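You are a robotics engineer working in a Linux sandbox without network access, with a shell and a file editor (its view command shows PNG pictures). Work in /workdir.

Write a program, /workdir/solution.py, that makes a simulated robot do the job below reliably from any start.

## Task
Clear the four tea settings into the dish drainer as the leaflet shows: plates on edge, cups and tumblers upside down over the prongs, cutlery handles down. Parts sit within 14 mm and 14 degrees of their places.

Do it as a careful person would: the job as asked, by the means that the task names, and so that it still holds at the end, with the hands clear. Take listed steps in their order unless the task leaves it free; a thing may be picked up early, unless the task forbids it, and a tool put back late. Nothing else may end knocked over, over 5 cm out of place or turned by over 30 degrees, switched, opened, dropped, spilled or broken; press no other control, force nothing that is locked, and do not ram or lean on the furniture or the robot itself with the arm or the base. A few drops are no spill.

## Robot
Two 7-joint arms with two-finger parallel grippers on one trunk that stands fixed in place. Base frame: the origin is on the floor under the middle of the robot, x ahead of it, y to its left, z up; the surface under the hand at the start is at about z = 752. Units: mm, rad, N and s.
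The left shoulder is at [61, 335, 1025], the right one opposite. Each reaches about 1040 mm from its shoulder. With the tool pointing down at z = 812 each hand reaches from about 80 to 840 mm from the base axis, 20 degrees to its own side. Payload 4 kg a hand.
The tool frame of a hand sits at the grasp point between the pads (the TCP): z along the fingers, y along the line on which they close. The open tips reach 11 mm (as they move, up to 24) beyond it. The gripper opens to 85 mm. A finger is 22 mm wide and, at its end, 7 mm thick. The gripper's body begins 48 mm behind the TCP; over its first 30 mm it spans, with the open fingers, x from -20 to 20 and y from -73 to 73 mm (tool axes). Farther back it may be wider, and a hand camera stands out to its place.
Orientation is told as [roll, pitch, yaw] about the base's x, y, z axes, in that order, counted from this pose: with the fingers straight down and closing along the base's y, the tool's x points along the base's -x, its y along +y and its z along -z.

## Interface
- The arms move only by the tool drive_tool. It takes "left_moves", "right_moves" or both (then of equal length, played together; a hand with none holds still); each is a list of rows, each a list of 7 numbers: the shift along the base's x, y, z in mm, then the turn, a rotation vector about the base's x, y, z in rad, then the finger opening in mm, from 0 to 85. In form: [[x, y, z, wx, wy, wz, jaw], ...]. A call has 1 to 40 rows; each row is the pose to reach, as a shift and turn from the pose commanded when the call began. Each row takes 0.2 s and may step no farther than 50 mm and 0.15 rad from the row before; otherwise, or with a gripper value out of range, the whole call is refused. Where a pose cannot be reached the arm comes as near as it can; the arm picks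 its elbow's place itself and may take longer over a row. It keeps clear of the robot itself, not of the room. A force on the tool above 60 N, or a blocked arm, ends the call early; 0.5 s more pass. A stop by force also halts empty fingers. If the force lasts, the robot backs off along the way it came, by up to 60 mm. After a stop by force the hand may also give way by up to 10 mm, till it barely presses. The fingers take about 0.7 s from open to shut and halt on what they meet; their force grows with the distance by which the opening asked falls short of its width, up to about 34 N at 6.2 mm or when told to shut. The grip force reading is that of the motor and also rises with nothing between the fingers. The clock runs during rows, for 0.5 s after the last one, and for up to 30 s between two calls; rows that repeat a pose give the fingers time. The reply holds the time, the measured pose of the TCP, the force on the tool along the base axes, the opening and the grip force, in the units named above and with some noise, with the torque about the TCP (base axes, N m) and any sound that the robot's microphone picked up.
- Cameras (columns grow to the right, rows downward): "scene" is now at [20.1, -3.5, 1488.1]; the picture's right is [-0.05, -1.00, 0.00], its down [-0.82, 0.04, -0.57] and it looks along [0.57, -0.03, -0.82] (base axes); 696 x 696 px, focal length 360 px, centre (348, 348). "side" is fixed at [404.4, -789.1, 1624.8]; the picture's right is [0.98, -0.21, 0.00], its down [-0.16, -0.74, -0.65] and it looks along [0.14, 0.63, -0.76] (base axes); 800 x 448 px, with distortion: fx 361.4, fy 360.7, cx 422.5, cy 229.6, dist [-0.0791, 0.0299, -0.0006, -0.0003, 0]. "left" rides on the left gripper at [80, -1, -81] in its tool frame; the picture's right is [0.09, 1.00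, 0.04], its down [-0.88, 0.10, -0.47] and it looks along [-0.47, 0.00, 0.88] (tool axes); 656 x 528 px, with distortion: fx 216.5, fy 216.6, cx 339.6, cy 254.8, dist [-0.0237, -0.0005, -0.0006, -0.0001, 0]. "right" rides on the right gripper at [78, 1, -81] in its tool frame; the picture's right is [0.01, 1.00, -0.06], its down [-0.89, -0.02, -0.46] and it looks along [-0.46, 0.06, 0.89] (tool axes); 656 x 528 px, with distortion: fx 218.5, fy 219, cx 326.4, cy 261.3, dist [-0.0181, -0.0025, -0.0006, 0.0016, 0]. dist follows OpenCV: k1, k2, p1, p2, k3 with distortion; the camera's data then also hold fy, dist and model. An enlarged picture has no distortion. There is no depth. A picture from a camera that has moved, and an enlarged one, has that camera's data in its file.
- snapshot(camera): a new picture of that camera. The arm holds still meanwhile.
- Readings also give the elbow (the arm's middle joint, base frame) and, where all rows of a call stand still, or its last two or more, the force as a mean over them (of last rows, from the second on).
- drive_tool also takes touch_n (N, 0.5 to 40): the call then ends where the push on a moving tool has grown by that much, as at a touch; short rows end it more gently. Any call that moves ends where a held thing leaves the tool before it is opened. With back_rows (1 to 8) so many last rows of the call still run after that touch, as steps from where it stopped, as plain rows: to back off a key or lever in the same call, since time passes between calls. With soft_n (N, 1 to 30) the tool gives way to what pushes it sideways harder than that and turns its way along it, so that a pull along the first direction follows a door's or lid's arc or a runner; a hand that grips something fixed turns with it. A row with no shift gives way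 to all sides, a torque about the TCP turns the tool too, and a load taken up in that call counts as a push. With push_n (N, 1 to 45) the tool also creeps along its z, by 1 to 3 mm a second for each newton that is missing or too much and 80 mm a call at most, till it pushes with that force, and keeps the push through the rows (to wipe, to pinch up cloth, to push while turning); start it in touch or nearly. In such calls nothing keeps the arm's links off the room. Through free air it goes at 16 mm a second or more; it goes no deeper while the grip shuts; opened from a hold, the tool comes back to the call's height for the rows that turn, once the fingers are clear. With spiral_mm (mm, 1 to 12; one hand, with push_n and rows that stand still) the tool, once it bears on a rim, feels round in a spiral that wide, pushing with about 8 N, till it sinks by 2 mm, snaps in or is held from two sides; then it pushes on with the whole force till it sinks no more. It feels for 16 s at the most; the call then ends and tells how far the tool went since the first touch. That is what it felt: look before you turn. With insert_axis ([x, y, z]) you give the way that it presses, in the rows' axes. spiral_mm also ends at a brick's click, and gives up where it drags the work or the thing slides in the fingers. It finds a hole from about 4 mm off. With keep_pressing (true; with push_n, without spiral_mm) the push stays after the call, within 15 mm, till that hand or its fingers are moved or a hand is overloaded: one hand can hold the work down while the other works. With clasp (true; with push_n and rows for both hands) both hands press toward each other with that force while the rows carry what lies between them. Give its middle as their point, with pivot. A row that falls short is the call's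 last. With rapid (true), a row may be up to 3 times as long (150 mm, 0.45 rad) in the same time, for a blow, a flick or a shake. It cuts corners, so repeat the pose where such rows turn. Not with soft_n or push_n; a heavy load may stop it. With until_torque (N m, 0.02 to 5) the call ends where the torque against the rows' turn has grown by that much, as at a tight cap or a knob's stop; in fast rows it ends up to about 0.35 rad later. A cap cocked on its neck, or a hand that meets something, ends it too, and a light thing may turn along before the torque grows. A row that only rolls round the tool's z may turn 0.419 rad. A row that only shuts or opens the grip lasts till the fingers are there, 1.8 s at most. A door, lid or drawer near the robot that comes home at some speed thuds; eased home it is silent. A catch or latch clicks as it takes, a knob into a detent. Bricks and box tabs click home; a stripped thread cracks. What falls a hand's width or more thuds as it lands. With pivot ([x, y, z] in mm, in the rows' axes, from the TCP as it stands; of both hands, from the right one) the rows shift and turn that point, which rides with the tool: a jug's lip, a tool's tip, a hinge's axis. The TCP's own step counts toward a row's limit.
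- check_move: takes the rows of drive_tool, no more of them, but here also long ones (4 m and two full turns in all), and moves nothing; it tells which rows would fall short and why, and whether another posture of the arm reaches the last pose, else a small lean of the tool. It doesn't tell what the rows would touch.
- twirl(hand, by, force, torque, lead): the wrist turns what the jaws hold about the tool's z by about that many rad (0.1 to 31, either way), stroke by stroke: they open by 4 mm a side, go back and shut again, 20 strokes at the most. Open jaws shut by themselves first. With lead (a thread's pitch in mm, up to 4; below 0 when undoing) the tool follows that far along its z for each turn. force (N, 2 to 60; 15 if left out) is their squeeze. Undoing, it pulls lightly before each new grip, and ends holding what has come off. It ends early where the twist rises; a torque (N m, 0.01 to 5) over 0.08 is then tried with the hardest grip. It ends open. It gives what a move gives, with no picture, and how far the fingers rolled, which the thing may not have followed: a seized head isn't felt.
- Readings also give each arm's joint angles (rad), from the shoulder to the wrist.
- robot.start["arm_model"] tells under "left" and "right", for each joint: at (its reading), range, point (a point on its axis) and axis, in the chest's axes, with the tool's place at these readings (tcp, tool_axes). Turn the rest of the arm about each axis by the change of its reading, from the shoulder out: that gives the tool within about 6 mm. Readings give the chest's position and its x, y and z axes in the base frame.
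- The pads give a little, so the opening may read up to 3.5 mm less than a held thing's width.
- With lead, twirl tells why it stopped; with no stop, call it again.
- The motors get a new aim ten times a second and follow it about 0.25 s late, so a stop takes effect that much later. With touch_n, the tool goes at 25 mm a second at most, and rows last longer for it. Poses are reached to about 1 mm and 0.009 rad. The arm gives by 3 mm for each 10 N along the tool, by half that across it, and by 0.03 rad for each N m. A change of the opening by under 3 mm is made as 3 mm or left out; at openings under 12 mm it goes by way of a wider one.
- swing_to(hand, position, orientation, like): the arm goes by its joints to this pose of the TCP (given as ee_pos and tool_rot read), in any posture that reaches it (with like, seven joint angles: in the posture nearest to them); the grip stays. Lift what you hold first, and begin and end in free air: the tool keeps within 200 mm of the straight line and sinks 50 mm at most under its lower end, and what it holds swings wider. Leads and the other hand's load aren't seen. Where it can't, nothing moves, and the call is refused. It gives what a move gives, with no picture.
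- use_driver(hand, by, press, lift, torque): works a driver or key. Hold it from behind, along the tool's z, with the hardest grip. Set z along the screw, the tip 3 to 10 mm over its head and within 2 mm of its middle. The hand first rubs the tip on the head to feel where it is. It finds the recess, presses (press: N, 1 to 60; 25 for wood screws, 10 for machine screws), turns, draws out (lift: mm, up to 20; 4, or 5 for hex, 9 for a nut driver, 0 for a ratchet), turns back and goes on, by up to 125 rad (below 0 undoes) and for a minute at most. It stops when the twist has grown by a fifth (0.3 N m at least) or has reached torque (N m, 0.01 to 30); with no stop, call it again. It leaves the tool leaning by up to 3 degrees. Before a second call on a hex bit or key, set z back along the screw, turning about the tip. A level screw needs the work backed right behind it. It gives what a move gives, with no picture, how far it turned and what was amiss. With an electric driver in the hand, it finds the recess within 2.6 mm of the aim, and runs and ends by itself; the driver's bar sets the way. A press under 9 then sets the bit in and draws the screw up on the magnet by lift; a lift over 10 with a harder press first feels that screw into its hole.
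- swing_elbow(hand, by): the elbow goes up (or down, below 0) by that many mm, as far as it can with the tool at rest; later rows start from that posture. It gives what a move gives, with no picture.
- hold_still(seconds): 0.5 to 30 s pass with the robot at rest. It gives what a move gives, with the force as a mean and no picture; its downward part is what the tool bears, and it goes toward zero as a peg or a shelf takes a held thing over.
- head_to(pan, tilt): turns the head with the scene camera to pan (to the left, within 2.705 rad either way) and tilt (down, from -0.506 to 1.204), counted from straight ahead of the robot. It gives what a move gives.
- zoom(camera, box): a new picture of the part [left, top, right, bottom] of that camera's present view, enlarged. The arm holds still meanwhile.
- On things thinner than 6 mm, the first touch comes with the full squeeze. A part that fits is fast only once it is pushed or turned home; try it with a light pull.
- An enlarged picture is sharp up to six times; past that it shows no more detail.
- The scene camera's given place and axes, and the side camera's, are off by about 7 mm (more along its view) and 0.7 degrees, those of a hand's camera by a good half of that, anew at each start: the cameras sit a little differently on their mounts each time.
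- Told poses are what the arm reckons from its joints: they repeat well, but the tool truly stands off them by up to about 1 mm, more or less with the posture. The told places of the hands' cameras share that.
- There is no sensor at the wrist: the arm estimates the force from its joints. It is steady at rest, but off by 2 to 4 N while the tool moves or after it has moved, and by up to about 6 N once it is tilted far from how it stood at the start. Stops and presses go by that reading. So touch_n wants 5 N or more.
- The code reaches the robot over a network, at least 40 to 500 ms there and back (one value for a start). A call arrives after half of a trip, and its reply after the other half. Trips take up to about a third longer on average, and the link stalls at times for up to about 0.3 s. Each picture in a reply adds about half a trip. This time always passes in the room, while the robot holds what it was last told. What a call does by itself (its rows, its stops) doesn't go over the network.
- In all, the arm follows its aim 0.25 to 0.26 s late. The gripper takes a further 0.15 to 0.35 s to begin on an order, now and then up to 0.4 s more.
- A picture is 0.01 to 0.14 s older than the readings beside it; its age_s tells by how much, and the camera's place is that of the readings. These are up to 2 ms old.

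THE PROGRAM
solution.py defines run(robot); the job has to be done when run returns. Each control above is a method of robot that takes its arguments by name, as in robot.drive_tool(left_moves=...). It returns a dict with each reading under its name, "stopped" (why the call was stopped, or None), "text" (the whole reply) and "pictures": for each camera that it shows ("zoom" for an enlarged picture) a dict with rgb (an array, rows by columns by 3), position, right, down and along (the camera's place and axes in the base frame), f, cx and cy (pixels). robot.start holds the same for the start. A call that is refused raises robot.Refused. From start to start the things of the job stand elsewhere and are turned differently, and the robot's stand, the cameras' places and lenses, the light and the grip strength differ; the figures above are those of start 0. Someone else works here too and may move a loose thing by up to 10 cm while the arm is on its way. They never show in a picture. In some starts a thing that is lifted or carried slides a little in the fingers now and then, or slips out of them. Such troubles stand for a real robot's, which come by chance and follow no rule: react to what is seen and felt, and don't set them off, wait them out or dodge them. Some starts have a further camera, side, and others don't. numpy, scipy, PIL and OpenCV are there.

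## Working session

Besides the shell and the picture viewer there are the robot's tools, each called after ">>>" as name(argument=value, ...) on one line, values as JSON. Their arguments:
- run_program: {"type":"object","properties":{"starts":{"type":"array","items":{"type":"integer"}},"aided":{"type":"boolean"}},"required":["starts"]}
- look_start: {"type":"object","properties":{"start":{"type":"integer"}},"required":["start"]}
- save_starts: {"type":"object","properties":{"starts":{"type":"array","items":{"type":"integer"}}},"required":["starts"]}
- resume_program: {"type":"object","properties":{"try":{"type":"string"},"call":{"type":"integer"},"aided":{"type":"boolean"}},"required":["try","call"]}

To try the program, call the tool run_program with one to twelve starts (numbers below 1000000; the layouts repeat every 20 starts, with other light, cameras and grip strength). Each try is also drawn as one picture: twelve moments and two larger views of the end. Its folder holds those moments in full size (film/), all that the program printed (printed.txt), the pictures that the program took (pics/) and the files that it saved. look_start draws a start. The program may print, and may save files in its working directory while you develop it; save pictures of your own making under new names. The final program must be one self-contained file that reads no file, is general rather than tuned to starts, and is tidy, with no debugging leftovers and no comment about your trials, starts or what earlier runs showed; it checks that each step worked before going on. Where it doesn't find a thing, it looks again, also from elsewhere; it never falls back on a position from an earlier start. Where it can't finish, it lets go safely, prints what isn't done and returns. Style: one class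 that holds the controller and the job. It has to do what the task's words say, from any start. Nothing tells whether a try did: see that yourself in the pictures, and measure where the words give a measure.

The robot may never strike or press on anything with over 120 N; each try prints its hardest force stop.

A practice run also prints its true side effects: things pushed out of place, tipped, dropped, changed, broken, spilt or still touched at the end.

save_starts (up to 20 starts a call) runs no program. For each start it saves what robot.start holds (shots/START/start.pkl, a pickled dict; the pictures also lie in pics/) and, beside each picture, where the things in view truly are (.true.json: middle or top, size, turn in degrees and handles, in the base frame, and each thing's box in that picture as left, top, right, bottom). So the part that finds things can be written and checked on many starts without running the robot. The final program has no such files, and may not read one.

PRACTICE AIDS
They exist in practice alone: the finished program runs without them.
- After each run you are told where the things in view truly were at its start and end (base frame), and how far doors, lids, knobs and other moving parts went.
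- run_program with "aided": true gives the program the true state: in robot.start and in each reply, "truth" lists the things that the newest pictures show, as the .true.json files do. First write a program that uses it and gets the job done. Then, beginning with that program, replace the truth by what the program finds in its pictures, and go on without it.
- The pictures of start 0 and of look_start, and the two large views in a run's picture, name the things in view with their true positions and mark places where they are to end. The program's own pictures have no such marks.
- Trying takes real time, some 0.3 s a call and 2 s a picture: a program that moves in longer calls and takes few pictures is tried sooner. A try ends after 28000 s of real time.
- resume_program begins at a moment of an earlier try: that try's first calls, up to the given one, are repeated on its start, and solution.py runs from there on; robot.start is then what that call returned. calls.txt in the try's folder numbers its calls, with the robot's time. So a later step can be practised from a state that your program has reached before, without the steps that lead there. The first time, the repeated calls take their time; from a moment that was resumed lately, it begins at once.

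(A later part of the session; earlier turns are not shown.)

>>> run_program(starts=[43,44,45,46,47,48,49,60,61,62,63,64], aided=true)

```text
start 43: the program ran to its end; ended at 2093 s after 1144 calls; force stops 0; side effects: tea glass2 on the floor; picture: runs/020_start43/film.png
truly, at the start (base frame, mm): dish drainer middle [602.0, -10.0, 798.0], turned -94.0 degrees; blue cake plate middle [582.0, 302.0, 761.0], turned -68.0 degrees; cake fork middle [575.0, 320.0, 772.0], turned 22.0 degrees; coffee spoon middle [589.0, 283.0, 770.0], turned 19.0 degrees; blue cup middle [443.0, -519.0, 777.0], turned -169.0 degrees; yellow tumbler middle [747.0, 426.0, 789.0], turned 82.0 degrees; blue cake plate middle [775.0, 285.0, 761.0], turned -132.0 degrees; cake fork middle [788.0, 299.0, 772.0], turned -42.0 degrees; coffee spoon middle [761.0, 267.0, 771.0], turned 138.0 degrees; blue cup middle [610.0, 443.0, 777.0], turned 42.0 degrees; yellow tumbler middle [828.0, 460.0, 789.0], turned 36.0 degrees; blue cake plate middle [504.0, -328.0, 761.0], turned -84.0 degrees; cake fork middle [502.0, -309.0, 771.0], turned -5.0 degrees; coffee spoon middle [506.0, -348.0, 770.0], turned 6.0 degrees; blue cup middle [654.0, -498.0, 777.0], turned 123.0 degrees; yellow tumbler middle [519.0, 476.0, 789.0], turned -132.0 degrees
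truly, at the end (base frame, mm): dish drainer middle [602.0, -10.0, 798.0], turned -94.0 degrees; blue cake plate middle [666.0, 155.0, 838.0], turned -168.0 degrees; cake fork middle [544.0, 48.0, 826.0], turned 81.0 degrees; coffee spoon middle [502.0, 46.0, 818.0], turned 83.0 degrees; blue cup middle [498.0, -142.0, 788.0], turned -98.0 degrees; yellow tumbler middle [696.0, -55.0, 802.0], turned -81.0 degrees; blue cake plate middle [663.0, 109.0, 838.0], turned 175.0 degrees; cake fork middle [547.0, 90.0, 825.0], turned 87.0 degrees; coffee spoon middle [505.0, 89.0, 818.0], turned 83.0 degrees; blue cup middle [685.0, -154.0, 788.0], turned -94.0 degrees; yellow tumbler middle [630.0, -55.0, 799.0], turned 20.0 degrees; blue cake plate middle [659.0, 63.0, 838.0], turned 174.0 degrees; cake fork middle [557.0, 175.0, 825.0], turned 74.0 degrees; coffee spoon middle [639.0, -99.0, 768.0], turned 20.0 degrees; blue cup middle [624.0, -151.0, 788.0], turned -95.0 degrees; yellow tumbler middle [417.0, 1040.0, 22.0], turned 151.0 degrees
solution.py:890: RuntimeWarning: invalid value encountered in divide
  edge, colour, wrong = sums[0] / (0.75 * sums[1] + 0.25 * sums[2]), *(sums[3::2] / (sums[4::2] + 1))
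solution.py:891: RuntimeWarning: invalid value encountered in divide
  return Record(score=edge * (0.3 + 0.7 * np.sqrt(colour)) * (1 - 0.7 * wrong ** 2), shown=sums[1] / sums[2])
Not in the drainer: spoon, tumbler

start 44: the program ran to its end; ended at 1624 s after 874 calls; force stops 0; side effects: none; picture: runs/020_start44/film.png
truly, at the start (base frame, mm): dish drainer middle [546.0, 9.0, 799.0], turned -81.0 degrees; blue cake plate middle [490.0, 320.0, 759.0], turned -75.0 degrees; cake fork middle [485.0, 340.0, 771.0], turned 15.0 degrees; coffee spoon middle [496.0, 299.0, 770.0], turned 21.0 degrees; blue cup middle [435.0, 525.0, 777.0], turned 108.0 degrees; yellow tumbler middle [535.0, 488.0, 789.0], turned 92.0 degrees; blue cake plate middle [683.0, 334.0, 759.0], turned -117.0 degrees; cake fork middle [693.0, 352.0, 771.0], turned -27.0 degrees; coffee spoon middle [674.0, 315.0, 770.0], turned -27.0 degrees; blue cup middle [631.0, 464.0, 777.0], turned 44.0 degrees; yellow tumbler middle [724.0, 474.0, 789.0], turned 53.0 degrees; blue cake plate middle [435.0, -330.0, 759.0], turned -91.0 degrees; cake fork middle [435.0, -310.0, 771.0], turned -1.0 degrees; coffee spoon middle [434.0, -351.0, 770.0], turned -1.0 degrees; blue cup middle [568.0, -455.0, 777.0], turned 89.0 degrees; yellow tumbler middle [389.0, -443.0, 789.0], turned -142.0 degrees
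truly, at the end (base frame, mm): dish drainer middle [546.0, 9.0, 799.0], turned -81.0 degrees; blue cake plate middle [572.0, 195.0, 841.0], turned 7.0 degrees; cake fork middle [475.0, 55.0, 828.0], turned 93.0 degrees; coffee spoon middle [428.0, 43.0, 821.0], turned 102.0 degrees; blue cup middle [671.0, -126.0, 788.0], turned -79.0 degrees; yellow tumbler middle [654.0, -25.0, 800.0], turned -3.0 degrees; blue cake plate middle [580.0, 146.0, 841.0], turned 17.0 degrees; cake fork middle [467.0, 99.0, 828.0], turned 91.0 degrees; coffee spoon middle [421.0, 87.0, 821.0], turned 96.0 degrees; blue cup middle [603.0, -137.0, 788.0], turned -80.0 degrees; yellow tumbler middle [587.0, -34.0, 800.0], turned -94.0 degrees; blue cake plate middle [587.0, 98.0, 841.0], turned -159.0 degrees; cake fork middle [455.0, 188.0, 828.0], turned 96.0 degrees; coffee spoon middle [407.0, 176.0, 821.0], turned 100.0 degrees; blue cup middle [536.0, -145.0, 788.0], turned -81.0 degrees; yellow tumbler middle [451.0, -55.0, 800.0], turned 91.0 degrees
solution.py:890: RuntimeWarning: invalid value encountered in divide
  edge, colour, wrong = sums[0] / (0.75 * sums[1] + 0.25 * sums[2]), *(sums[3::2] / (sums[4::2] + 1))
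solution.py:891: RuntimeWarning: invalid value encountered in divide
  return Record(score=edge * (0.3 + 0.7 * np.sqrt(colour)) * (1 - 0.7 * wrong ** 2), shown=sums[1] / sums[2])
All four settings are in the drainer.

start 45: the program ran to its end; ended at 1335 s after 861 calls; force stops 0; side effects: none; picture: runs/020_start45/film.png
truly, at the start (base frame, mm): dish drainer middle [543.0, 35.0, 808.0], turned -91.0 degrees; blue cake plate middle [402.0, 347.0, 770.0], turned -77.0 degrees; cake fork middle [398.0, 366.0, 782.0], turned 13.0 degrees; coffee spoon middle [407.0, 331.0, 779.0], turned -167.0 degrees; blue cup middle [570.0, 513.0, 787.0], turned -49.0 degrees; yellow tumbler middle [476.0, 489.0, 798.0], turned 105.0 degrees; blue cake plate middle [603.0, 343.0, 770.0], turned -115.0 degrees; cake fork middle [611.0, 361.0, 782.0], turned -25.0 degrees; coffee spoon middle [594.0, 321.0, 780.0], turned 155.0 degrees; blue cup middle [668.0, 529.0, 787.0], turned -33.0 degrees; yellow tumbler middle [344.0, 469.0, 798.0], turned 68.0 degrees; blue cake plate middle [417.0, -273.0, 770.0], turned -110.0 degrees; cake fork middle [424.0, -255.0, 782.0], turned -20.0 degrees; coffee spoon middle [409.0, -292.0, 780.0], turned -20.0 degrees; blue cup middle [370.0, -458.0, 787.0], turned -108.0 degrees; yellow tumbler middle [482.0, -474.0, 798.0], turned -97.0 degrees
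truly, at the end (base frame, mm): dish drainer middle [543.0, 34.0, 808.0], turned -91.0 degrees; blue cake plate middle [596.0, 206.0, 848.0], turned 2.0 degrees; cake fork middle [481.0, 89.0, 836.0], turned 79.0 degrees; coffee spoon middle [434.0, 85.0, 829.0], turned 89.0 degrees; blue cup middle [637.0, -111.0, 797.0], turned -93.0 degrees; yellow tumbler middle [573.0, -13.0, 809.0], turned -56.0 degrees; blue cake plate middle [595.0, 159.0, 848.0], turned -157.0 degrees; cake fork middle [481.0, 132.0, 836.0], turned 80.0 degrees; coffee spoon middle [435.0, 128.0, 829.0], turned 85.0 degrees; blue cup middle [573.0, -111.0, 797.0], turned -91.0 degrees; yellow tumbler middle [638.0, -13.0, 809.0], turned 92.0 degrees; blue cake plate middle [595.0, 113.0, 848.0], turned 9.0 degrees; cake fork middle [483.0, 219.0, 835.0], turned 92.0 degrees; coffee spoon middle [437.0, 214.0, 829.0], turned 96.0 degrees; blue cup middle [441.0, -108.0, 797.0], turned -91.0 degrees; yellow tumbler middle [442.0, -10.0, 809.0], turned -13.0 degrees
solution.py:890: RuntimeWarning: invalid value encountered in divide
  edge, colour, wrong = sums[0] / (0.75 * sums[1] + 0.25 * sums[2]), *(sums[3::2] / (sums[4::2] + 1))
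solution.py:891: RuntimeWarning: invalid value encountered in divide
  return Record(score=edge * (0.3 + 0.7 * np.sqrt(colour)) * (1 - 0.7 * wrong ** 2), shown=sums[1] / sums[2])
All four settings are in the drainer.

start 46: the program ran to its end; ended at 1595 s after 1078 calls; force stops 0; side effects: none; picture: runs/020_start46/film.png
truly, at the start (base frame, mm): dish drainer middle [515.0, -94.0, 789.0], turned -91.0 degrees; blue cake plate middle [357.0, 263.0, 751.0], turned -84.0 degrees; cake fork middle [355.0, 282.0, 763.0], turned 6.0 degrees; coffee spoon middle [360.0, 246.0, 761.0], turned -174.0 degrees; blue cup middle [569.0, -564.0, 768.0], turned 93.0 degrees; yellow tumbler middle [424.0, 360.0, 779.0], turned 123.0 degrees; blue cake plate middle [561.0, 267.0, 751.0], turned -94.0 degrees; cake fork middle [562.0, 287.0, 763.0], turned -4.0 degrees; coffee spoon middle [560.0, 244.0, 761.0], turned 176.0 degrees; blue cup middle [502.0, 398.0, 768.0], turned 83.0 degrees; yellow tumbler middle [571.0, 388.0, 779.0], turned 120.0 degrees; blue cake plate middle [413.0, -385.0, 751.0], turned -88.0 degrees; cake fork middle [413.0, -366.0, 763.0], turned 2.0 degrees; coffee spoon middle [414.0, -406.0, 761.0], turned 2.0 degrees; blue cup middle [496.0, -574.0, 768.0], turned 71.0 degrees; yellow tumbler middle [290.0, 385.0, 779.0], turned -103.0 degrees
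truly, at the end (base frame, mm): dish drainer middle [515.0, -94.0, 789.0], turned -91.0 degrees; blue cake plate middle [569.0, 77.0, 829.0], turned 1.0 degrees; cake fork middle [456.0, -39.0, 817.0], turned 77.0 degrees; coffee spoon middle [410.0, -43.0, 809.0], turned 87.0 degrees; blue cup middle [337.0, 415.0, 768.0], turned -69.0 degrees; yellow tumbler middle [547.0, -140.0, 790.0], turned -63.0 degrees; blue cake plate middle [568.0, 31.0, 830.0], turned 169.0 degrees; cake fork middle [456.0, 4.0, 817.0], turned 73.0 degrees; coffee spoon middle [410.0, 0.0, 810.0], turned 88.0 degrees; blue cup middle [611.0, -238.0, 778.0], turned -91.0 degrees; yellow tumbler middle [481.0, -139.0, 790.0], turned 19.0 degrees; blue cake plate middle [568.0, -16.0, 829.0], turned -2.0 degrees; cake fork middle [457.0, 90.0, 817.0], turned 78.0 degrees; coffee spoon middle [410.0, 86.0, 810.0], turned 91.0 degrees; blue cup middle [544.0, -239.0, 778.0], turned -90.0 degrees; yellow tumbler middle [611.0, -141.0, 790.0], turned -124.0 degrees
solution.py:890: RuntimeWarning: invalid value encountered in divide
  edge, colour, wrong = sums[0] / (0.75 * sums[1] + 0.25 * sums[2]), *(sums[3::2] / (sums[4::2] + 1))
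solution.py:891: RuntimeWarning: invalid value encountered in divide
  return Record(score=edge * (0.3 + 0.7 * np.sqrt(colour)) * (1 - 0.7 * wrong ** 2), shown=sums[1] / sums[2])
Not in the drainer: cup

start 47: the program ran to its end; ended at 2254 s after 1352 calls; force stops 0; side effects: none; picture: runs/020_start47/film.png
truly, at the start (base frame, mm): dish drainer middle [657.0, -59.0, 802.0], turned -92.0 degrees; blue cake plate middle [556.0, 253.0, 765.0], turned -75.0 degrees; cake fork middle [551.0, 272.0, 776.0], turned 15.0 degrees; coffee spoon middle [561.0, 237.0, 774.0], turned -165.0 degrees; blue cup middle [779.0, -531.0, 782.0], turned -83.0 degrees; yellow tumbler middle [716.0, 389.0, 793.0], turned 123.0 degrees; blue cake plate middle [766.0, 248.0, 765.0], turned -91.0 degrees; cake fork middle [766.0, 268.0, 776.0], turned -1.0 degrees; coffee spoon middle [765.0, 228.0, 774.0], turned -7.0 degrees; blue cup middle [622.0, 387.0, 782.0], turned 38.0 degrees; yellow tumbler middle [804.0, 386.0, 793.0], turned 89.0 degrees; blue cake plate middle [566.0, -389.0, 765.0], turned -93.0 degrees; cake fork middle [568.0, -370.0, 776.0], turned -3.0 degrees; coffee spoon middle [565.0, -410.0, 774.0], turned -3.0 degrees; blue cup middle [542.0, -540.0, 782.0], turned -95.0 degrees; yellow tumbler middle [623.0, -538.0, 793.0], turned -104.0 degrees
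truly, at the end (base frame, mm): dish drainer middle [657.0, -60.0, 802.0], turned -92.0 degrees; blue cake plate middle [716.0, 111.0, 843.0], turned 177.0 degrees; cake fork middle [598.0, -3.0, 830.0], turned 84.0 degrees; coffee spoon middle [552.0, -6.0, 823.0], turned 93.0 degrees; blue cup middle [686.0, -381.0, 775.0], turned 23.0 degrees; yellow tumbler middle [686.0, -108.0, 803.0], turned -167.0 degrees; blue cake plate middle [714.0, 64.0, 843.0], turned 178.0 degrees; cake fork middle [600.0, 40.0, 831.0], turned 76.0 degrees; coffee spoon middle [554.0, 37.0, 823.0], turned 90.0 degrees; blue cup middle [745.0, -208.0, 792.0], turned -93.0 degrees; yellow tumbler middle [621.0, -104.0, 803.0], turned 168.0 degrees; blue cake plate middle [713.0, 17.0, 843.0], turned 175.0 degrees; cake fork middle [603.0, 127.0, 830.0], turned 84.0 degrees; coffee spoon middle [557.0, 124.0, 823.0], turned 95.0 degrees; blue cup middle [550.0, -199.0, 792.0], turned -93.0 degrees; yellow tumbler middle [556.0, -102.0, 803.0], turned 51.0 degrees
solution.py:890: RuntimeWarning: invalid value encountered in divide
  edge, colour, wrong = sums[0] / (0.75 * sums[1] + 0.25 * sums[2]), *(sums[3::2] / (sums[4::2] + 1))
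solution.py:891: RuntimeWarning: invalid value encountered in divide
  return Record(score=edge * (0.3 + 0.7 * np.sqrt(colour)) * (1 - 0.7 * wrong ** 2), shown=sums[1] / sums[2])
Not in the drainer: cup

start 48: the program ran to its end; ended at 2205 s after 1191 calls; force stops 0; side effects: none; picture: runs/020_start48/film.png
truly, at the start (base frame, mm): dish drainer middle [590.0, 90.0, 790.0], turned -86.0 degrees; blue cake plate middle [466.0, 386.0, 752.0], turned -176.0 degrees; cake fork middle [486.0, 387.0, 764.0], turned -87.0 degrees; coffee spoon middle [451.0, 384.0, 762.0], turned 94.0 degrees; blue cup middle [750.0, 614.0, 769.0], turned 9.0 degrees; yellow tumbler middle [657.0, -370.0, 781.0], turned 118.0 degrees; blue cake plate middle [662.0, 396.0, 752.0], turned -118.0 degrees; cake fork middle [671.0, 413.0, 764.0], turned -28.0 degrees; coffee spoon middle [652.0, 374.0, 762.0], turned 152.0 degrees; blue cup middle [580.0, -348.0, 769.0], turned -166.0 degrees; yellow tumbler middle [607.0, 544.0, 781.0], turned 81.0 degrees; blue cake plate middle [487.0, -242.0, 752.0], turned 89.0 degrees; cake fork middle [486.0, -262.0, 764.0], turned 175.0 degrees; coffee spoon middle [488.0, -221.0, 762.0], turned 179.0 degrees; blue cup middle [500.0, -375.0, 769.0], turned -90.0 degrees; yellow tumbler middle [463.0, 522.0, 781.0], turned -100.0 degrees
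truly, at the end (base frame, mm): dish drainer middle [590.0, 90.0, 790.0], turned -86.0 degrees; blue cake plate middle [632.0, 267.0, 831.0], turned -174.0 degrees; cake fork middle [526.0, 140.0, 819.0], turned 93.0 degrees; coffee spoon middle [472.0, 132.0, 810.0], turned 145.0 degrees; blue cup middle [634.0, -54.0, 780.0], turned -86.0 degrees; yellow tumbler middle [561.0, 40.0, 791.0], turned 143.0 degrees; blue cake plate middle [635.0, 220.0, 832.0], turned -165.0 degrees; cake fork middle [529.0, 185.0, 817.0], turned 67.0 degrees; coffee spoon middle [469.0, 176.0, 811.0], turned 135.0 degrees; blue cup middle [567.0, -60.0, 780.0], turned -87.0 degrees; yellow tumbler middle [694.0, 49.0, 791.0], turned -106.0 degrees; blue cake plate middle [637.0, 173.0, 832.0], turned 3.0 degrees; cake fork middle [521.0, 272.0, 817.0], turned 84.0 degrees; coffee spoon middle [476.0, 264.0, 810.0], turned 43.0 degrees; blue cup middle [500.0, -65.0, 780.0], turned -83.0 degrees; yellow tumbler middle [494.0, 36.0, 791.0], turned -134.0 degrees
solution.py:890: RuntimeWarning: invalid value encountered in divide
  edge, colour, wrong = sums[0] / (0.75 * sums[1] + 0.25 * sums[2]), *(sums[3::2] / (sums[4::2] + 1))
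solution.py:891: RuntimeWarning: invalid value encountered in divide
  return Record(score=edge * (0.3 + 0.7 * np.sqrt(colour)) * (1 - 0.7 * wrong ** 2), shown=sums[1] / sums[2])
Not in the drainer: fork

start 49: the program ran to its end; ended at 1742 s after 888 calls; force stops 0; side effects: none; picture: runs/020_start49/film.png
truly, at the start (base frame, mm): dish drainer middle [479.0, -72.0, 802.0], turned -90.0 degrees; blue cake plate middle [366.0, 255.0, 763.0], turned 24.0 degrees; cake fork middle [347.0, 247.0, 775.0], turned 114.0 degrees; coffee spoon middle [383.0, 263.0, 773.0], turned -66.0 degrees; blue cup middle [671.0, -520.0, 780.0], turned 156.0 degrees; yellow tumbler middle [420.0, 408.0, 792.0], turned 114.0 degrees; blue cake plate middle [545.0, 250.0, 763.0], turned -102.0 degrees; cake fork middle [549.0, 270.0, 775.0], turned -12.0 degrees; coffee spoon middle [544.0, 238.0, 772.0], turned 164.0 degrees; blue cup middle [515.0, 450.0, 780.0], turned 89.0 degrees; yellow tumbler middle [602.0, 440.0, 792.0], turned 85.0 degrees; blue cake plate middle [401.0, -404.0, 763.0], turned -84.0 degrees; cake fork middle [399.0, -384.0, 775.0], turned 6.0 degrees; coffee spoon middle [403.0, -425.0, 773.0], turned 6.0 degrees; blue cup middle [507.0, -507.0, 780.0], turned 60.0 degrees; yellow tumbler middle [416.0, -539.0, 792.0], turned -92.0 degrees
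truly, at the end (base frame, mm): dish drainer middle [479.0, -72.0, 802.0], turned -90.0 degrees; blue cake plate middle [532.0, 105.0, 844.0], turned 25.0 degrees; cake fork middle [415.0, -17.0, 831.0], turned 86.0 degrees; coffee spoon middle [368.0, -21.0, 823.0], turned 92.0 degrees; blue cup middle [511.0, -222.0, 791.0], turned -90.0 degrees; yellow tumbler middle [511.0, -120.0, 803.0], turned 105.0 degrees; blue cake plate middle [532.0, 57.0, 844.0], turned -4.0 degrees; cake fork middle [415.0, 28.0, 830.0], turned 85.0 degrees; coffee spoon middle [368.0, 23.0, 823.0], turned 91.0 degrees; blue cup middle [576.0, -220.0, 791.0], turned -90.0 degrees; yellow tumbler middle [445.0, -120.0, 803.0], turned -172.0 degrees; blue cake plate middle [532.0, 8.0, 843.0], turned -2.0 degrees; cake fork middle [417.0, 117.0, 831.0], turned 89.0 degrees; coffee spoon middle [369.0, 112.0, 824.0], turned 94.0 degrees; blue cup middle [375.0, -220.0, 791.0], turned -91.0 degrees; yellow tumbler middle [376.0, -120.0, 803.0], turned -40.0 degrees
solution.py:890: RuntimeWarning: invalid value encountered in divide
  edge, colour, wrong = sums[0] / (0.75 * sums[1] + 0.25 * sums[2]), *(sums[3::2] / (sums[4::2] + 1))
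solution.py:891: RuntimeWarning: invalid value encountered in divide
  return Record(score=edge * (0.3 + 0.7 * np.sqrt(colour)) * (1 - 0.7 * wrong ** 2), shown=sums[1] / sums[2])
All four settings are in the drainer.

start 60: the program ran to its end; ended at 1359 s after 851 calls; force stops 0; side effects: none; picture: runs/020_start60/film.png
truly, at the start (base frame, mm): dish drainer middle [557.0, -53.0, 799.0], turned -97.0 degrees; blue cake plate middle [429.0, 254.0, 762.0], turned -62.0 degrees; cake fork middle [420.0, 272.0, 773.0], turned 28.0 degrees; coffee spoon middle [437.0, 241.0, 771.0], turned -152.0 degrees; blue cup middle [680.0, 407.0, 778.0], turned -129.0 degrees; yellow tumbler middle [666.0, -493.0, 790.0], turned 95.0 degrees; blue cake plate middle [616.0, 276.0, 762.0], turned -94.0 degrees; cake fork middle [618.0, 295.0, 773.0], turned -4.0 degrees; coffee spoon middle [616.0, 253.0, 772.0], turned 176.0 degrees; blue cup middle [591.0, 414.0, 778.0], turned 96.0 degrees; yellow tumbler middle [572.0, -490.0, 790.0], turned 59.0 degrees; blue cake plate middle [500.0, -371.0, 762.0], turned 3.0 degrees; cake fork middle [480.0, -372.0, 773.0], turned 93.0 degrees; coffee spoon middle [520.0, -370.0, 771.0], turned 93.0 degrees; blue cup middle [444.0, -531.0, 778.0], turned -103.0 degrees; yellow tumbler middle [388.0, 454.0, 790.0], turned -93.0 degrees
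truly, at the end (base frame, mm): dish drainer middle [557.0, -53.0, 799.0], turned -97.0 degrees; blue cake plate middle [629.0, 109.0, 839.0], turned -7.0 degrees; cake fork middle [503.0, 7.0, 827.0], turned 82.0 degrees; coffee spoon middle [456.0, 8.0, 820.0], turned 73.0 degrees; blue cup middle [506.0, -191.0, 789.0], turned -98.0 degrees; yellow tumbler middle [520.0, -96.0, 800.0], turned -170.0 degrees; blue cake plate middle [623.0, 63.0, 839.0], turned 1.0 degrees; cake fork middle [507.0, 50.0, 826.0], turned 85.0 degrees; coffee spoon middle [462.0, 50.0, 819.0], turned 82.0 degrees; blue cup middle [571.0, -200.0, 789.0], turned -95.0 degrees; yellow tumbler middle [454.0, -89.0, 800.0], turned -157.0 degrees; blue cake plate middle [617.0, 18.0, 839.0], turned 175.0 degrees; cake fork middle [520.0, 134.0, 827.0], turned 87.0 degrees; coffee spoon middle [473.0, 135.0, 820.0], turned 80.0 degrees; blue cup middle [443.0, -184.0, 789.0], turned -95.0 degrees; yellow tumbler middle [646.0, -111.0, 800.0], turned 145.0 degrees
solution.py:890: RuntimeWarning: invalid value encountered in divide
  edge, colour, wrong = sums[0] / (0.75 * sums[1] + 0.25 * sums[2]), *(sums[3::2] / (sums[4::2] + 1))
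solution.py:891: RuntimeWarning: invalid value encountered in divide
  return Record(score=edge * (0.3 + 0.7 * np.sqrt(colour)) * (1 - 0.7 * wrong ** 2), shown=sums[1] / sums[2])
All four settings are in the drainer.

start 61: the program ran to its end; ended at 1462 s after 902 calls; force stops 0; side effects: none; picture: runs/020_start61/film.png
truly, at the start (base frame, mm): dish drainer middle [506.0, 2.0, 791.0], turned -97.0 degrees; blue cake plate middle [387.0, 323.0, 753.0], turned -60.0 degrees; cake fork middle [377.0, 340.0, 765.0], turned 30.0 degrees; coffee spoon middle [392.0, 316.0, 762.0], turned -147.0 degrees; blue cup middle [439.0, 519.0, 770.0], turned -10.0 degrees; yellow tumbler middle [381.0, 468.0, 781.0], turned 120.0 degrees; blue cake plate middle [585.0, 320.0, 753.0], turned -124.0 degrees; cake fork middle [597.0, 336.0, 765.0], turned -34.0 degrees; coffee spoon middle [574.0, 300.0, 763.0], turned 146.0 degrees; blue cup middle [442.0, -492.0, 770.0], turned -25.0 degrees; yellow tumbler middle [619.0, 505.0, 781.0], turned 85.0 degrees; blue cake plate middle [345.0, -305.0, 753.0], turned 74.0 degrees; cake fork middle [339.0, -324.0, 765.0], turned 164.0 degrees; coffee spoon middle [350.0, -282.0, 763.0], turned -16.0 degrees; blue cup middle [350.0, -448.0, 770.0], turned -108.0 degrees; yellow tumbler middle [534.0, 515.0, 781.0], turned -91.0 degrees
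truly, at the end (base frame, mm): dish drainer middle [506.0, 2.0, 791.0], turned -97.0 degrees; blue cake plate middle [387.0, 323.0, 753.0], turned -60.0 degrees; cake fork middle [452.0, 64.0, 819.0], turned 79.0 degrees; coffee spoon middle [406.0, 64.0, 812.0], turned 85.0 degrees; blue cup middle [588.0, -154.0, 780.0], turned -97.0 degrees; yellow tumbler middle [597.0, -55.0, 792.0], turned -96.0 degrees; blue cake plate middle [579.0, 167.0, 831.0], turned 174.0 degrees; cake fork middle [457.0, 106.0, 819.0], turned 83.0 degrees; coffee spoon middle [411.0, 107.0, 812.0], turned 85.0 degrees; blue cup middle [454.0, -138.0, 780.0], turned -99.0 degrees; yellow tumbler middle [468.0, -40.0, 792.0], turned 47.0 degrees; blue cake plate middle [573.0, 120.0, 831.0], turned 175.0 degrees; cake fork middle [467.0, 192.0, 819.0], turned 76.0 degrees; coffee spoon middle [429.0, 195.0, 809.0], turned 39.0 degrees; blue cup middle [390.0, -130.0, 780.0], turned -97.0 degrees; yellow tumbler middle [532.0, -50.0, 792.0], turned 44.0 degrees
solution.py:890: RuntimeWarning: invalid value encountered in divide
  edge, colour, wrong = sums[0] / (0.75 * sums[1] + 0.25 * sums[2]), *(sums[3::2] / (sums[4::2] + 1))
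solution.py:891: RuntimeWarning: invalid value encountered in divide
  return Record(score=edge * (0.3 + 0.7 * np.sqrt(colour)) * (1 - 0.7 * wrong ** 2), shown=sums[1] / sums[2])
Not in the drainer: spoon, fork, plate

start 62: the program ran to its end; ended at 1809 s after 930 calls; force stops 0; side effects: none; picture: runs/020_start62/film.png
truly, at the start (base frame, mm): dish drainer middle [547.0, -59.0, 794.0], turned -99.0 degrees; blue cake plate middle [501.0, 285.0, 755.0], turned -66.0 degrees; cake fork middle [493.0, 303.0, 767.0], turned 24.0 degrees; coffee spoon middle [510.0, 269.0, 765.0], turned -156.0 degrees; blue cup middle [445.0, 430.0, 773.0], turned 111.0 degrees; yellow tumbler middle [701.0, -514.0, 784.0], turned 125.0 degrees; blue cake plate middle [683.0, 267.0, 755.0], turned -104.0 degrees; cake fork middle [688.0, 287.0, 767.0], turned -17.0 degrees; coffee spoon middle [678.0, 246.0, 765.0], turned -14.0 degrees; blue cup middle [678.0, 434.0, 773.0], turned 53.0 degrees; yellow tumbler middle [768.0, 428.0, 784.0], turned 87.0 degrees; blue cake plate middle [427.0, -364.0, 755.0], turned 168.0 degrees; cake fork middle [447.0, -368.0, 767.0], turned -101.0 degrees; coffee spoon middle [406.0, -359.0, 765.0], turned -102.0 degrees; blue cup middle [521.0, 411.0, 773.0], turned -109.0 degrees; yellow tumbler middle [515.0, -509.0, 784.0], turned -85.0 degrees
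truly, at the end (base frame, mm): dish drainer middle [547.0, -59.0, 794.0], turned -99.0 degrees; blue cake plate middle [629.0, 109.0, 836.0], turned -9.0 degrees; cake fork middle [516.0, 139.0, 824.0], turned 82.0 degrees; coffee spoon middle [444.0, 10.0, 816.0], turned 77.0 degrees; blue cup middle [620.0, -223.0, 783.0], turned -103.0 degrees; yellow tumbler middle [571.0, -112.0, 795.0], turned 146.0 degrees; blue cake plate middle [620.0, 61.0, 836.0], turned 177.0 degrees; cake fork middle [492.0, 7.0, 823.0], turned 80.0 degrees; coffee spoon middle [452.0, 54.0, 816.0], turned 79.0 degrees; blue cup middle [488.0, -201.0, 783.0], turned -99.0 degrees; yellow tumbler middle [638.0, -123.0, 795.0], turned -157.0 degrees; blue cake plate middle [613.0, 13.0, 836.0], turned -8.0 degrees; cake fork middle [508.0, 95.0, 823.0], turned 81.0 degrees; coffee spoon middle [467.0, 142.0, 816.0], turned 80.0 degrees; blue cup middle [554.0, -210.0, 783.0], turned -101.0 degrees; yellow tumbler middle [505.0, -101.0, 795.0], turned -14.0 degrees
All four settings are in the drainer.

start 63: the program ran to its end; ended at 1428 s after 926 calls; force stops 0; side effects: none; picture: runs/020_start63/film.png
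truly, at the start (base frame, mm): dish drainer middle [602.0, -10.0, 798.0], turned -94.0 degrees; blue cake plate middle [582.0, 302.0, 761.0], turned -68.0 degrees; cake fork middle [575.0, 320.0, 772.0], turned 22.0 degrees; coffee spoon middle [589.0, 283.0, 770.0], turned 19.0 degrees; blue cup middle [443.0, -519.0, 777.0], turned -169.0 degrees; yellow tumbler middle [747.0, 426.0, 789.0], turned 82.0 degrees; blue cake plate middle [775.0, 285.0, 761.0], turned -132.0 degrees; cake fork middle [788.0, 299.0, 772.0], turned -42.0 degrees; coffee spoon middle [761.0, 267.0, 771.0], turned 138.0 degrees; blue cup middle [610.0, 443.0, 777.0], turned 42.0 degrees; yellow tumbler middle [828.0, 460.0, 789.0], turned 36.0 degrees; blue cake plate middle [504.0, -328.0, 761.0], turned -84.0 degrees; cake fork middle [502.0, -309.0, 771.0], turned -5.0 degrees; coffee spoon middle [506.0, -348.0, 770.0], turned 6.0 degrees; blue cup middle [654.0, -498.0, 777.0], turned 123.0 degrees; yellow tumbler middle [519.0, 476.0, 789.0], turned -132.0 degrees
truly, at the end (base frame, mm): dish drainer middle [602.0, -10.0, 798.0], turned -94.0 degrees; blue cake plate middle [666.0, 155.0, 837.0], turned -71.0 degrees; cake fork middle [546.0, 48.0, 825.0], turned 82.0 degrees; coffee spoon middle [500.0, 47.0, 819.0], turned 86.0 degrees; blue cup middle [494.0, -145.0, 788.0], turned -93.0 degrees; yellow tumbler middle [566.0, -55.0, 799.0], turned -180.0 degrees; blue cake plate middle [662.0, 109.0, 838.0], turned 176.0 degrees; cake fork middle [549.0, 90.0, 826.0], turned 67.0 degrees; coffee spoon middle [503.0, 89.0, 819.0], turned 82.0 degrees; blue cup middle [686.0, -161.0, 788.0], turned -94.0 degrees; yellow tumbler middle [630.0, -60.0, 799.0], turned -172.0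 degrees; blue cake plate middle [659.0, 63.0, 837.0], turned 173.0 degrees; cake fork middle [557.0, 175.0, 825.0], turned 83.0 degrees; coffee spoon middle [510.0, 174.0, 819.0], turned 87.0 degrees; blue cup middle [623.0, -155.0, 788.0], turned -95.0 degrees; yellow tumbler middle [694.0, -64.0, 799.0], turned 77.0 degrees
All four settings are in the drainer.

start 64: the program ran to its end; ended at 1485 s after 875 calls; force stops 0; side effects: none; picture: runs/020_start64/film.png
truly, at the start (base frame, mm): dish drainer middle [546.0, 9.0, 799.0], turned -81.0 degrees; blue cake plate middle [490.0, 320.0, 759.0], turned -75.0 degrees; cake fork middle [485.0, 340.0, 771.0], turned 15.0 degrees; coffee spoon middle [496.0, 299.0, 770.0], turned 21.0 degrees; blue cup middle [435.0, 526.0, 777.0], turned 108.0 degrees; yellow tumbler middle [535.0, 489.0, 789.0], turned 92.0 degrees; blue cake plate middle [683.0, 334.0, 759.0], turned -117.0 degrees; cake fork middle [693.0, 352.0, 771.0], turned -27.0 degrees; coffee spoon middle [674.0, 315.0, 770.0], turned -27.0 degrees; blue cup middle [631.0, 464.0, 777.0], turned 44.0 degrees; yellow tumbler middle [724.0, 475.0, 789.0], turned 53.0 degrees; blue cake plate middle [435.0, -330.0, 759.0], turned -91.0 degrees; cake fork middle [435.0, -309.0, 771.0], turned -1.0 degrees; coffee spoon middle [435.0, -351.0, 770.0], turned -1.0 degrees; blue cup middle [569.0, -454.0, 777.0], turned 89.0 degrees; yellow tumbler middle [389.0, -442.0, 789.0], turned -142.0 degrees
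truly, at the end (base frame, mm): dish drainer middle [546.0, 9.0, 799.0], turned -81.0 degrees; blue cake plate middle [572.0, 195.0, 841.0], turned 8.0 degrees; cake fork middle [476.0, 56.0, 828.0], turned 90.0 degrees; coffee spoon middle [429.0, 43.0, 820.0], turned 98.0 degrees; blue cup middle [668.0, -123.0, 788.0], turned -81.0 degrees; yellow tumbler middle [653.0, -24.0, 800.0], turned 5.0 degrees; blue cake plate middle [579.0, 147.0, 841.0], turned 13.0 degrees; cake fork middle [469.0, 100.0, 828.0], turned 96.0 degrees; coffee spoon middle [423.0, 88.0, 821.0], turned 104.0 degrees; blue cup middle [601.0, -134.0, 788.0], turned -80.0 degrees; yellow tumbler middle [586.0, -34.0, 800.0], turned -164.0 degrees; blue cake plate middle [587.0, 98.0, 841.0], turned -104.0 degrees; cake fork middle [453.0, 188.0, 828.0], turned 84.0 degrees; coffee spoon middle [407.0, 176.0, 821.0], turned 95.0 degrees; blue cup middle [534.0, -145.0, 788.0], turned -83.0 degrees; yellow tumbler middle [452.0, -54.0, 800.0], turned 121.0 degrees
solution.py:890: RuntimeWarning: invalid value encountered in divide
  edge, colour, wrong = sums[0] / (0.75 * sums[1] + 0.25 * sums[2]), *(sums[3::2] / (sums[4::2] + 1))
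solution.py:891: RuntimeWarning: invalid value encountered in divide
  return Record(score=edge * (0.3 + 0.7 * np.sqrt(colour)) * (1 - 0.7 * wrong ** 2), shown=sums[1] / sums[2])
All four settings are in the drainer.
```

```bash
cd /workdir; for s in 43 44 45 46 47 48 49 60 61 62 63 64; do echo "== $s"; grep -E "TROUBLE" runs/020_start$s/log.txt | cut -c1-80 | awk '{t=$1; $1=""; $2=""; if ($0==p) {n++} else {if (p!="") printf "%s%s x%d;", t0, p, n; p=$0; n=1; t0=t}} END {printf "%s%s x%d\n", t0, p, n}'; done
```

```text
== 43
247  a spoon slipped out of the left hand x1;264  no hand gets at a spoon x2;569  the drainer has been moved x1;588  no hand gets at a spoon x12;1164  a tumbler slipped out of the left hand x1;1480  a tumbler is nowhere to be seen x2
== 44
809  a plate is no longer where it was x1
== 45
571  the fingers did not get round a plate x1
== 46
924  a cup has turned in the fingers x1;924  a cup can't be passed to the other hand x2;1014  a cup has turned in the fingers x1;1014  a cup can't be passed to the other hand x2;1022  the left arm finds no free way x1;1022  a cup can't be passed to the other hand x1;1028  the right arm finds no free way x1;1028  a cup can't be passed to the other hand x1;1031  the right arm finds no free way x1;1031  a cup can't be passed to the other hand x1;1036  the right arm finds no free way x1;1036  a cup can't be passed to the other hand x1;1039  the right arm finds no free way x1;1039  a cup can't be passed to the other hand x1;1046  the right arm finds no free way x1;1046  a cup can't be passed to the other hand x1;1050  the right arm finds no free way x1;1050  a cup can't be passed to the other hand x1;1054  the right arm finds no free way x1;1054  a cup can't be passed to the other hand x1;1059  the right arm finds no free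 way x1;1059  a cup can't be passed to the other hand x1;1063  the right arm finds no free way x1;1063  a cup can't be passed to the other hand x1;1068  the right arm finds no free way x1;1068  a cup can't be passed to the other hand x1;1072  the right arm finds no free way x1;1072  a cup can't be passed to the other hand x1;1072  the right arm finds no free way x1;1088  a cup is no longer where it was x9;1154  the fingers did not get round a tumbler x3;1214  a cup is no longer where it was x9
== 47
1079  the left hand does not reach the place for a cup x9;2011  the left arm finds no free way x1;2011  a cup can't be passed to the other hand x2;2092  the left hand does not reach the place for a cup x1;2143  a cup has turned in the fingers x1;2184  the left arm finds no free way x2
== 48
630  a fork slipped out of the right hand x1;700  the grip missed a fork x14;1005  a fork does not sit in its place x1;1033  a spoon does not sit in its place x1;1104  a fork can't be passed to the other hand x3;1394  a plate slipped out of the right hand x1;1811  a tumbler slipped out of the left hand x2
== 49
1408  a tumbler is no longer where it was x1
== 60
 x0
== 61
572  a fork does not sit in its place x1;600  a fork did not go down into its place x1;605  a fork has turned in the fingers x2;671  the right arm finds no free way x11;731  a spoon does not sit in its place x1;749  no hand gets at a spoon x15;749  cutlery still lies on a plate x15
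== 62
475  a fork does not sit in its place x1;631  the left arm finds no free way x1;1075  the fingers did not get round a cup x1;1247  a cup slipped out of the left hand x1
== 63
1150  a tumbler slipped out of the right hand x1
== 64
986  a cup is no longer where it was x1
```

```bash
cd /workdir; cat dev/g.sh; cat dev/sw.py; cat dev/off.py; cat dev/ed.py; cat dev/t17.py
```

```text
# g.sh run pattern before after
grep -B$3 -A$4 -E "$2" /workdir/runs/$(echo $1 | sed s/s/_start/)/log.txt | grep -v "  drainer" | sed -e "s/'box.*//" -e "s/'size': \[[^]]*\],//" -e "s/\['clock.*//" -e 's/  */ /g' -e 's/\[ /[/g' -e 's/\. / /g' -e 's/\.\]/]/g' -e 's/-0 /0 /g'| cut -c1-${5:-190}
# python3 dev/sw.py COLS run:n[r] ...   (r = raw)
import sys; sys.path.insert(0,'/workdir/dev')
from off import *
cols=int(sys.argv[1]); ims=[]; run=None
for a in sys.argv[2:]:
    if ':' in a: run,a=a.split(':'); run=run.replace('s','_start')
    d,v=load(run,int(a.rstrip('r')))
    im=np.ascontiguousarray(np.clip(v.rgb*1.25,0,255).astype(np.uint8)) if a.endswith('r') else show(d,v,mask=False)
    im=cv2.resize(im,(660,530)); cv2.putText(im,run[9:]+':'+a+' '+v.camera,(5,20),0,.7,(255,255,0),2); ims.append(im)
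w=min(660,1800//cols); save(tile(ims,cols,w,w*530//660))
import pickle,numpy as np,cv2,sys,subprocess,glob,time
src=''.join(open(f).read() for f in sorted(glob.glob('/workdir/src/[a-y]_*.py')))
open('/tmp/all.py','w').write(src+open('/workdir/dev/debug.py').read()); sys.path.insert(0,'/tmp')
from all import *
np.set_printoptions(precision=2,suppress=True,linewidth=170)
def fake(s,D=None):
    st=pickle.load(open(f'/workdir/shots/{s}/start.pkl','rb'))
    d=Dishwasher(Record(start=st))
    if D: d.rack,d.scale,d.table,d.grey,d.camera_error=D['rack'],D['scale'],D['table'],D['grey'],D['err']
    return d
def ortho(d,v,frame,hx,hy,res,tick=10):
    g=d.grid(frame,hx,hy,res); im=np.ascontiguousarray(np.clip(d.sample(v,v.rgb,g)*1.3,0,255).astype(np.uint8)[::-1])
    for x in range(-int(hx/tick)*tick,int(hx)+1,tick):
        for y in range(-int(hy/tick)*tick,int(hy)+1,tick):
            cv2.drawMarker(im,(int((x+hx)/res),int((hy-y)/res)),(0,255,0) if x and y else (255,255,0),cv2.MARKER_CROSS,7,1)
        cv2.putText(im,str(x),(int((x+hx)/res)-10,12),0,.45,(255,255,255),1)
    return im
def save(im,name='/workdir/dev/m.png'): cv2.imwrite(name,np.ascontiguousarray(im[...,::-1]))
def tile(ims,cols,w,h):
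    ims=[cv2.resize(np.clip(i,0,255).astype(np.uint8),(w,h),interpolation=cv2.INTER_AREA) for i in ims]
    while len(ims)%cols: ims.append(ims[0]*0)
    return np.vstack([np.hstack(ims[k:k+cols]) for k in range(0,len(ims),cols)])
def draw(d,v,kind,P,im=None,col=(0,255,0)):
    if im is None: im=np.ascontiguousarray(np.clip(v.rgb*1.2,0,255).astype(np.uint8))
    for l in d.contours(kind,P[None],v.pose[:3,3])[0]:
        cv2.polylines(im,[(d.project(v,carry(P,d.scale*l[0]))*16).astype(np.int32)],False,col,1,cv2.LINE_AA,4)
    return im
def prep(d,v):
    v.rgb=v.rgb.astype(np.float32)
    if not hasattr(v,'arms'): v.arms=[]
    d.prepare(v); return v
KIND=lambda t: next((k for k in ('plate','cup','tumbler','fork','spoon') if k in t['name']),None)
def tpose(d,t):
    k=KIND(t); c=np.array(t['centre']); yaw=t['yaw']*DEG if 'yaw' in t else 0
    if k in CUTLERY: return pose(c,turn(EZ,yaw)@turn(EY,2.2*DEG))
    if k=='cup': c=c-10.2*d.scale*heading(yaw)
    return pose((c[0],c[1],d.table),turn(EZ,yaw))
_C={}
def records(run):
    if run not in _C:
        R=[]
        with open(f'/workdir/runs/{run}/views.pkl','rb') as f:
            while True:
                try: R.append(pickle.load(f))
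                except EOFError: break
        _C[run]=(R,sorted(glob.glob(f'/workdir/runs/{run}/pics/*_zoom.png'),key=lambda p:int(p.split('/')[-1].split('_')[0])))
    return _C[run]
def load(run,n):
    import copy
    R,F=records(run); r=copy.deepcopy(R[n-1]); d=fake(0,r); d.state=r['state']; d.things=r['things']; d.held=r['held']; d.mount=r['mount']; d.furniture=r['furniture']; d.seen=r['truth']
    d.log=lambda *a:print(*a); d.aim={h:d.tool(h) for h in HANDS}
    p=dict(r['picture'],rgb=cv2.imread(F[n-1])[...,::-1]); v=d.view_of(r['camera'],p); d.prepare(v); return d,v
def show(d,v,things=None,mask=True):
    im=np.ascontiguousarray(np.clip(v.rgb*1.25,0,255).astype(np.uint8))
    if mask: im[cv2.morphologyEx((v.clear>5000).astype(np.uint8),cv2.MORPH_GRADIENT,np.ones((2,2)))>0]=(255,0,255)
    for t in (d.things if things is None else things):
        if t.pose is not None and (d.middle(t)-v.pose[:3,3])@v.pose[:3,2]>40:
            draw(d,v,t.kind,t.pose,im)
            if t.kind=='cup': cv2.polylines(im,[d.project(v,carry(t.pose,d.scale*HANDLE)).astype(np.int32)],False,(255,0,0),1)
    return im
def sub(f,a,b):
    s=open('/workdir/src/'+f).read(); assert s.count(a)==1,(f,a,s.count(a)); open('/workdir/src/'+f,'w').write(s.replace(a,b))
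def method(f,name,text):
    """replace a whole method"""
    import re
    s=open('/workdir/src/'+f).read(); m=re.search(r'(    @staticmethod\n)?    def '+name+r'\(.*?(?=\n    def |\n    @static|\n    # ---|\Z)',s,re.S); assert m,(f,name)
    open('/workdir/src/'+f,'w').write(s[:m.start()]+(text.strip('\n')+'\n' if text else '')+s[m.end()+(not text):])
# smoke test of the search on old two-view data
from off import *
for run,ns,kind in (('019_start22',(53,52),'spoon'),('019_start24',(104,105),'fork'),('019_start27',(168,169),'cup')):
    d,_=load(run,max(ns)); V=[load(run,n)[1] for n in sorted(ns)]; it=iter(V+V[1:]); d.look_from_above=lambda *a:next(it); d.nview=0
    t=next(t for t in d.things if t.kind==kind and t.pose is None); t0=time.time()
    d.search_around(t,t.last if kind!='cup' else np.array([570,400,0.]),.48); print(time.time()-t0)
```

```bash
cd /workdir; sh dev/g.sh 020s43 "slipped|drainer has been" 7 9 170 | head -70
```

```text
 212 v41 refit spoon 0.81 [501 -347 771] y6 t2 | err [-4.5 0.7 1.3] y6 t2 [-0.1 1.4 2 ] d [0.2 0.6 0 0 0 0.2]
 216 gripped 5.9 want 6.0 [0.5, -1.6, 0.2]
 219 meet cost 3.3 [289 26 169] [-0.6 0.8 -0.6 1.3 0.1 1.2 -1.5] [0.2 1.1 -0.5 1.2 -1.2 0.7 -1.1]
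 230 v44 FIT spoon 0.43 [603 -342 902] y88 t19 | err [-1.2 -0.8 -1.3] y89 t20 [-1.8 0.3 -0.8] d [0.4 2.3 -1.2 -0.7 0.5 -1.7] 0 0.56 0.36 0.34
 237 taken 23.1 want 22.8 [0.2, 0.0, 0.6] [-0.9, 0.3, -0.8]
 240 place left 0 cost 1.7 z [0 0 -1] [-0.1 0.6 -0.8 1.4 0.4 1.3 1 ]
 245 short: left stopped in row 18 (left hand): the held thing left the tool; the commanded pose is now the measured one [-46.4 226.2 -7.4 0.5 -0.6 -1.3] [0.1 0.8 -0.5 1.
 247 TROUBLE a spoon slipped out of the left hand
 247 ===== spoon 1
 264 SEARCH spoon 3 47 [551.4 -87.9 753.2]
 264 v47 found spoon 0.57 [596 -207 773] y2 t39
 264 ===== spoon 1
 264 TROUBLE no hand gets at a spoon
 264 ===== spoon 2
 264 TROUBLE no hand gets at a spoon
 264 ===== spoon 0
 284 v48 refit fork 0.81 [673 -339 773] y20 t2 d [2 -0.5 0 0 0 0.1]
--
 531 meet cost 3.5 [293 27 190] [-0.8 1.1 -0.9 1.2 0 1.3 1.8] [0.4 1 -0.5 0.8 -0.2 0.9 1.1]
 542 v92 FIT fork 0.57 [603 -339 901] y90 t43 d [0.6 4.6 -2.3 -2.4 0.1 -0.2] 0 0.71 0.16 0.57
 549 taken 15.8 want 16.2 [0.0, -1.2, -0.7] [1.2, 0.3, -0.2]
 552 place left 1 cost 2.0 z [0 0 -1] [0.3 0.6 -0.2 1.2 0.1 1.4 -2 ]
 562 v94 FIT fork 0.47 [551 126 884] y11 t90 d [-0.3 0.9 -8.6 -0.3 0.7 0.8] 1 0.42 0.64
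 569 TROUBLE the drainer has been moved
 569 ===== fork 1
 569 place left 1 cost 0.4 z [0 0 -1] [0.3 0.6 -0.2 1.2 0.1 1.4 -1.9]
 572 v98 FIT fork 0.53 [553 127 892] y-40 t90 d [-0.4 -0.4 -0.4 0.4 0.6 0.8] 0 0.43 0.64
 582 seated at 0.7 [0.0, -3.2, 0.7]
 588 v102 FIT fork 0.60 [556 136 827] y109 t96 | err [-1.3 -39.1 1.7] y74 t97 [5.3 10.3 -2.1] d [1.9 5.1 0.1 -2.3 -1.6 8.6] 0 0.35 0.73
 588 SEAT fork 1 [-9.4 1.7 0.7] [2.1 -5.9 8.6]
 588 ===== spoon 3
--
1134 ===== tumbler 0
1142 v200 refit tumbler 0.92 [520 476 789] y0 t0 | err [1 -0.4 0 ] y-132 t0 d [-1.4 2.3 0 0 0 0 ]
1142 pick left mouth cost 0.2 z [0 0 -1] jaw 65 [-0.4 0.5 -0.2 1.6 0.1 1 0.5]
1145 v201 refit tumbler 0.90 [521 474 789] y0 t0 | err [1.7 -1.7 0 ] y-132 t0 d [0.7 -1.4 0 0 0 0 ]
1150 gripped 45.5 want 44.5 [0.2, 0.5, -0.2]
1152 meet cost 5.2 [-302 34 265] [-0.9 1.5 -1.2 1 -0.4 1.5 -0.8] [0.1 1.3 -0.9 1.2 -1.4 0.7 -2 ]
1162 short: left stopped (left hand): the held thing left the tool; the commanded pose is now the measured one [0.1 -0.2 -0.5 0 0 0 ] [-0.9 1.1 -0.8 1.1 -0.3 1.4 -0.4] 
1164 TROUBLE a tumbler slipped out of the left hand
1164 ===== tumbler 1
1178 SEARCH tumbler 19 204 [620.5 361 753.2]
1195 SEARCH tumbler 19 207 [546.3 319.4 753.2]
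1208 SEARCH tumbler 19 210 [745.7 303.3 753.2]
1208 v210 refit tumbler 0.58 [826 456 789] y0 t0 | err [-2.5 -3.8 0 ] y36 t0 d [-2.7 -0.2 0 0 0 0 ]
1208 v210 refit tumbler 0.55 [745 423 789] y0 t0 | err [-1.5 -2.7 0 ] y82 t0 d [-2.4 0.1 0 0 0 0 ]
1222 SEARCH tumbler 19 213 [562.5 518.8 753.2]
1236 SEARCH tumbler 19 216 [761.8 502.6 753.2]
1236 v216 refit tumbler 0.39 [825 460 789] y0 t0 | err [-3 0 0] y36 t0 d [-0.6 3.8 0 0 0 0 ]
```

```bash
cd /workdir; grep -n "drainer search" runs/020_*/log.txt | cut -c6-100 | head -30
```

```text
020_start43/log.txt:174: 562   drainer search [26.7 46.9 29.7 19.9]
020_start43/log.txt:180: 572   drainer search [46.1 46.5 29.6 20.6]
020_start43/log.txt:231: 659   drainer search [30.  41.4 32.1 29.6]
020_start43/log.txt:243: 703   drainer search [39.4 45.1 30.6 31.2]
020_start43/log.txt:258: 753   drainer search [32.8 41.1 32.1 29.8]
020_start43/log.txt:274: 795   drainer search [34.1 41.6 29.6 28.3]
020_start43/log.txt:298: 894   drainer search [25.  35.5 27.1 26.8]
020_start43/log.txt:313: 966   drainer search [26.5 38.8 33.9 30.5]
020_start43/log.txt:329:1040   drainer search [22.6 33.5 37.4 20.8]
020_start43/log.txt:431:1896   drainer search [22.  29.5 21.7 16.3]
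020_start47/log.txt:119: 355   drainer search [31.7 34.5 29.3 26.3]
020_start47/log.txt:136: 419   drainer search [31.6 33.4 25.9 24.8]
020_start47/log.txt:152: 482   drainer search [33.1 34.5 27.6 21.4]
020_start47/log.txt:168: 555   drainer search [32.4 35.4 28.1 21.8]
020_start47/log.txt:199: 634   drainer search [42.  45.5 33.3 32.6]
020_start47/log.txt:212: 677   drainer search [32.1 36.4 27.8 27.5]
020_start47/log.txt:226: 733   drainer search [32.8 39.6 29.6 32.2]
020_start47/log.txt:243: 773   drainer search [33.  41.3 33.2 29.9]
020_start47/log.txt:267: 872   drainer search [29.7 31.5 28.2 25.1]
020_start47/log.txt:357:1302   drainer search [27.5 36.4 25.2 24.6]
020_start47/log.txt:374:1377   drainer search [32.2 37.8 27.3 24.6]
```

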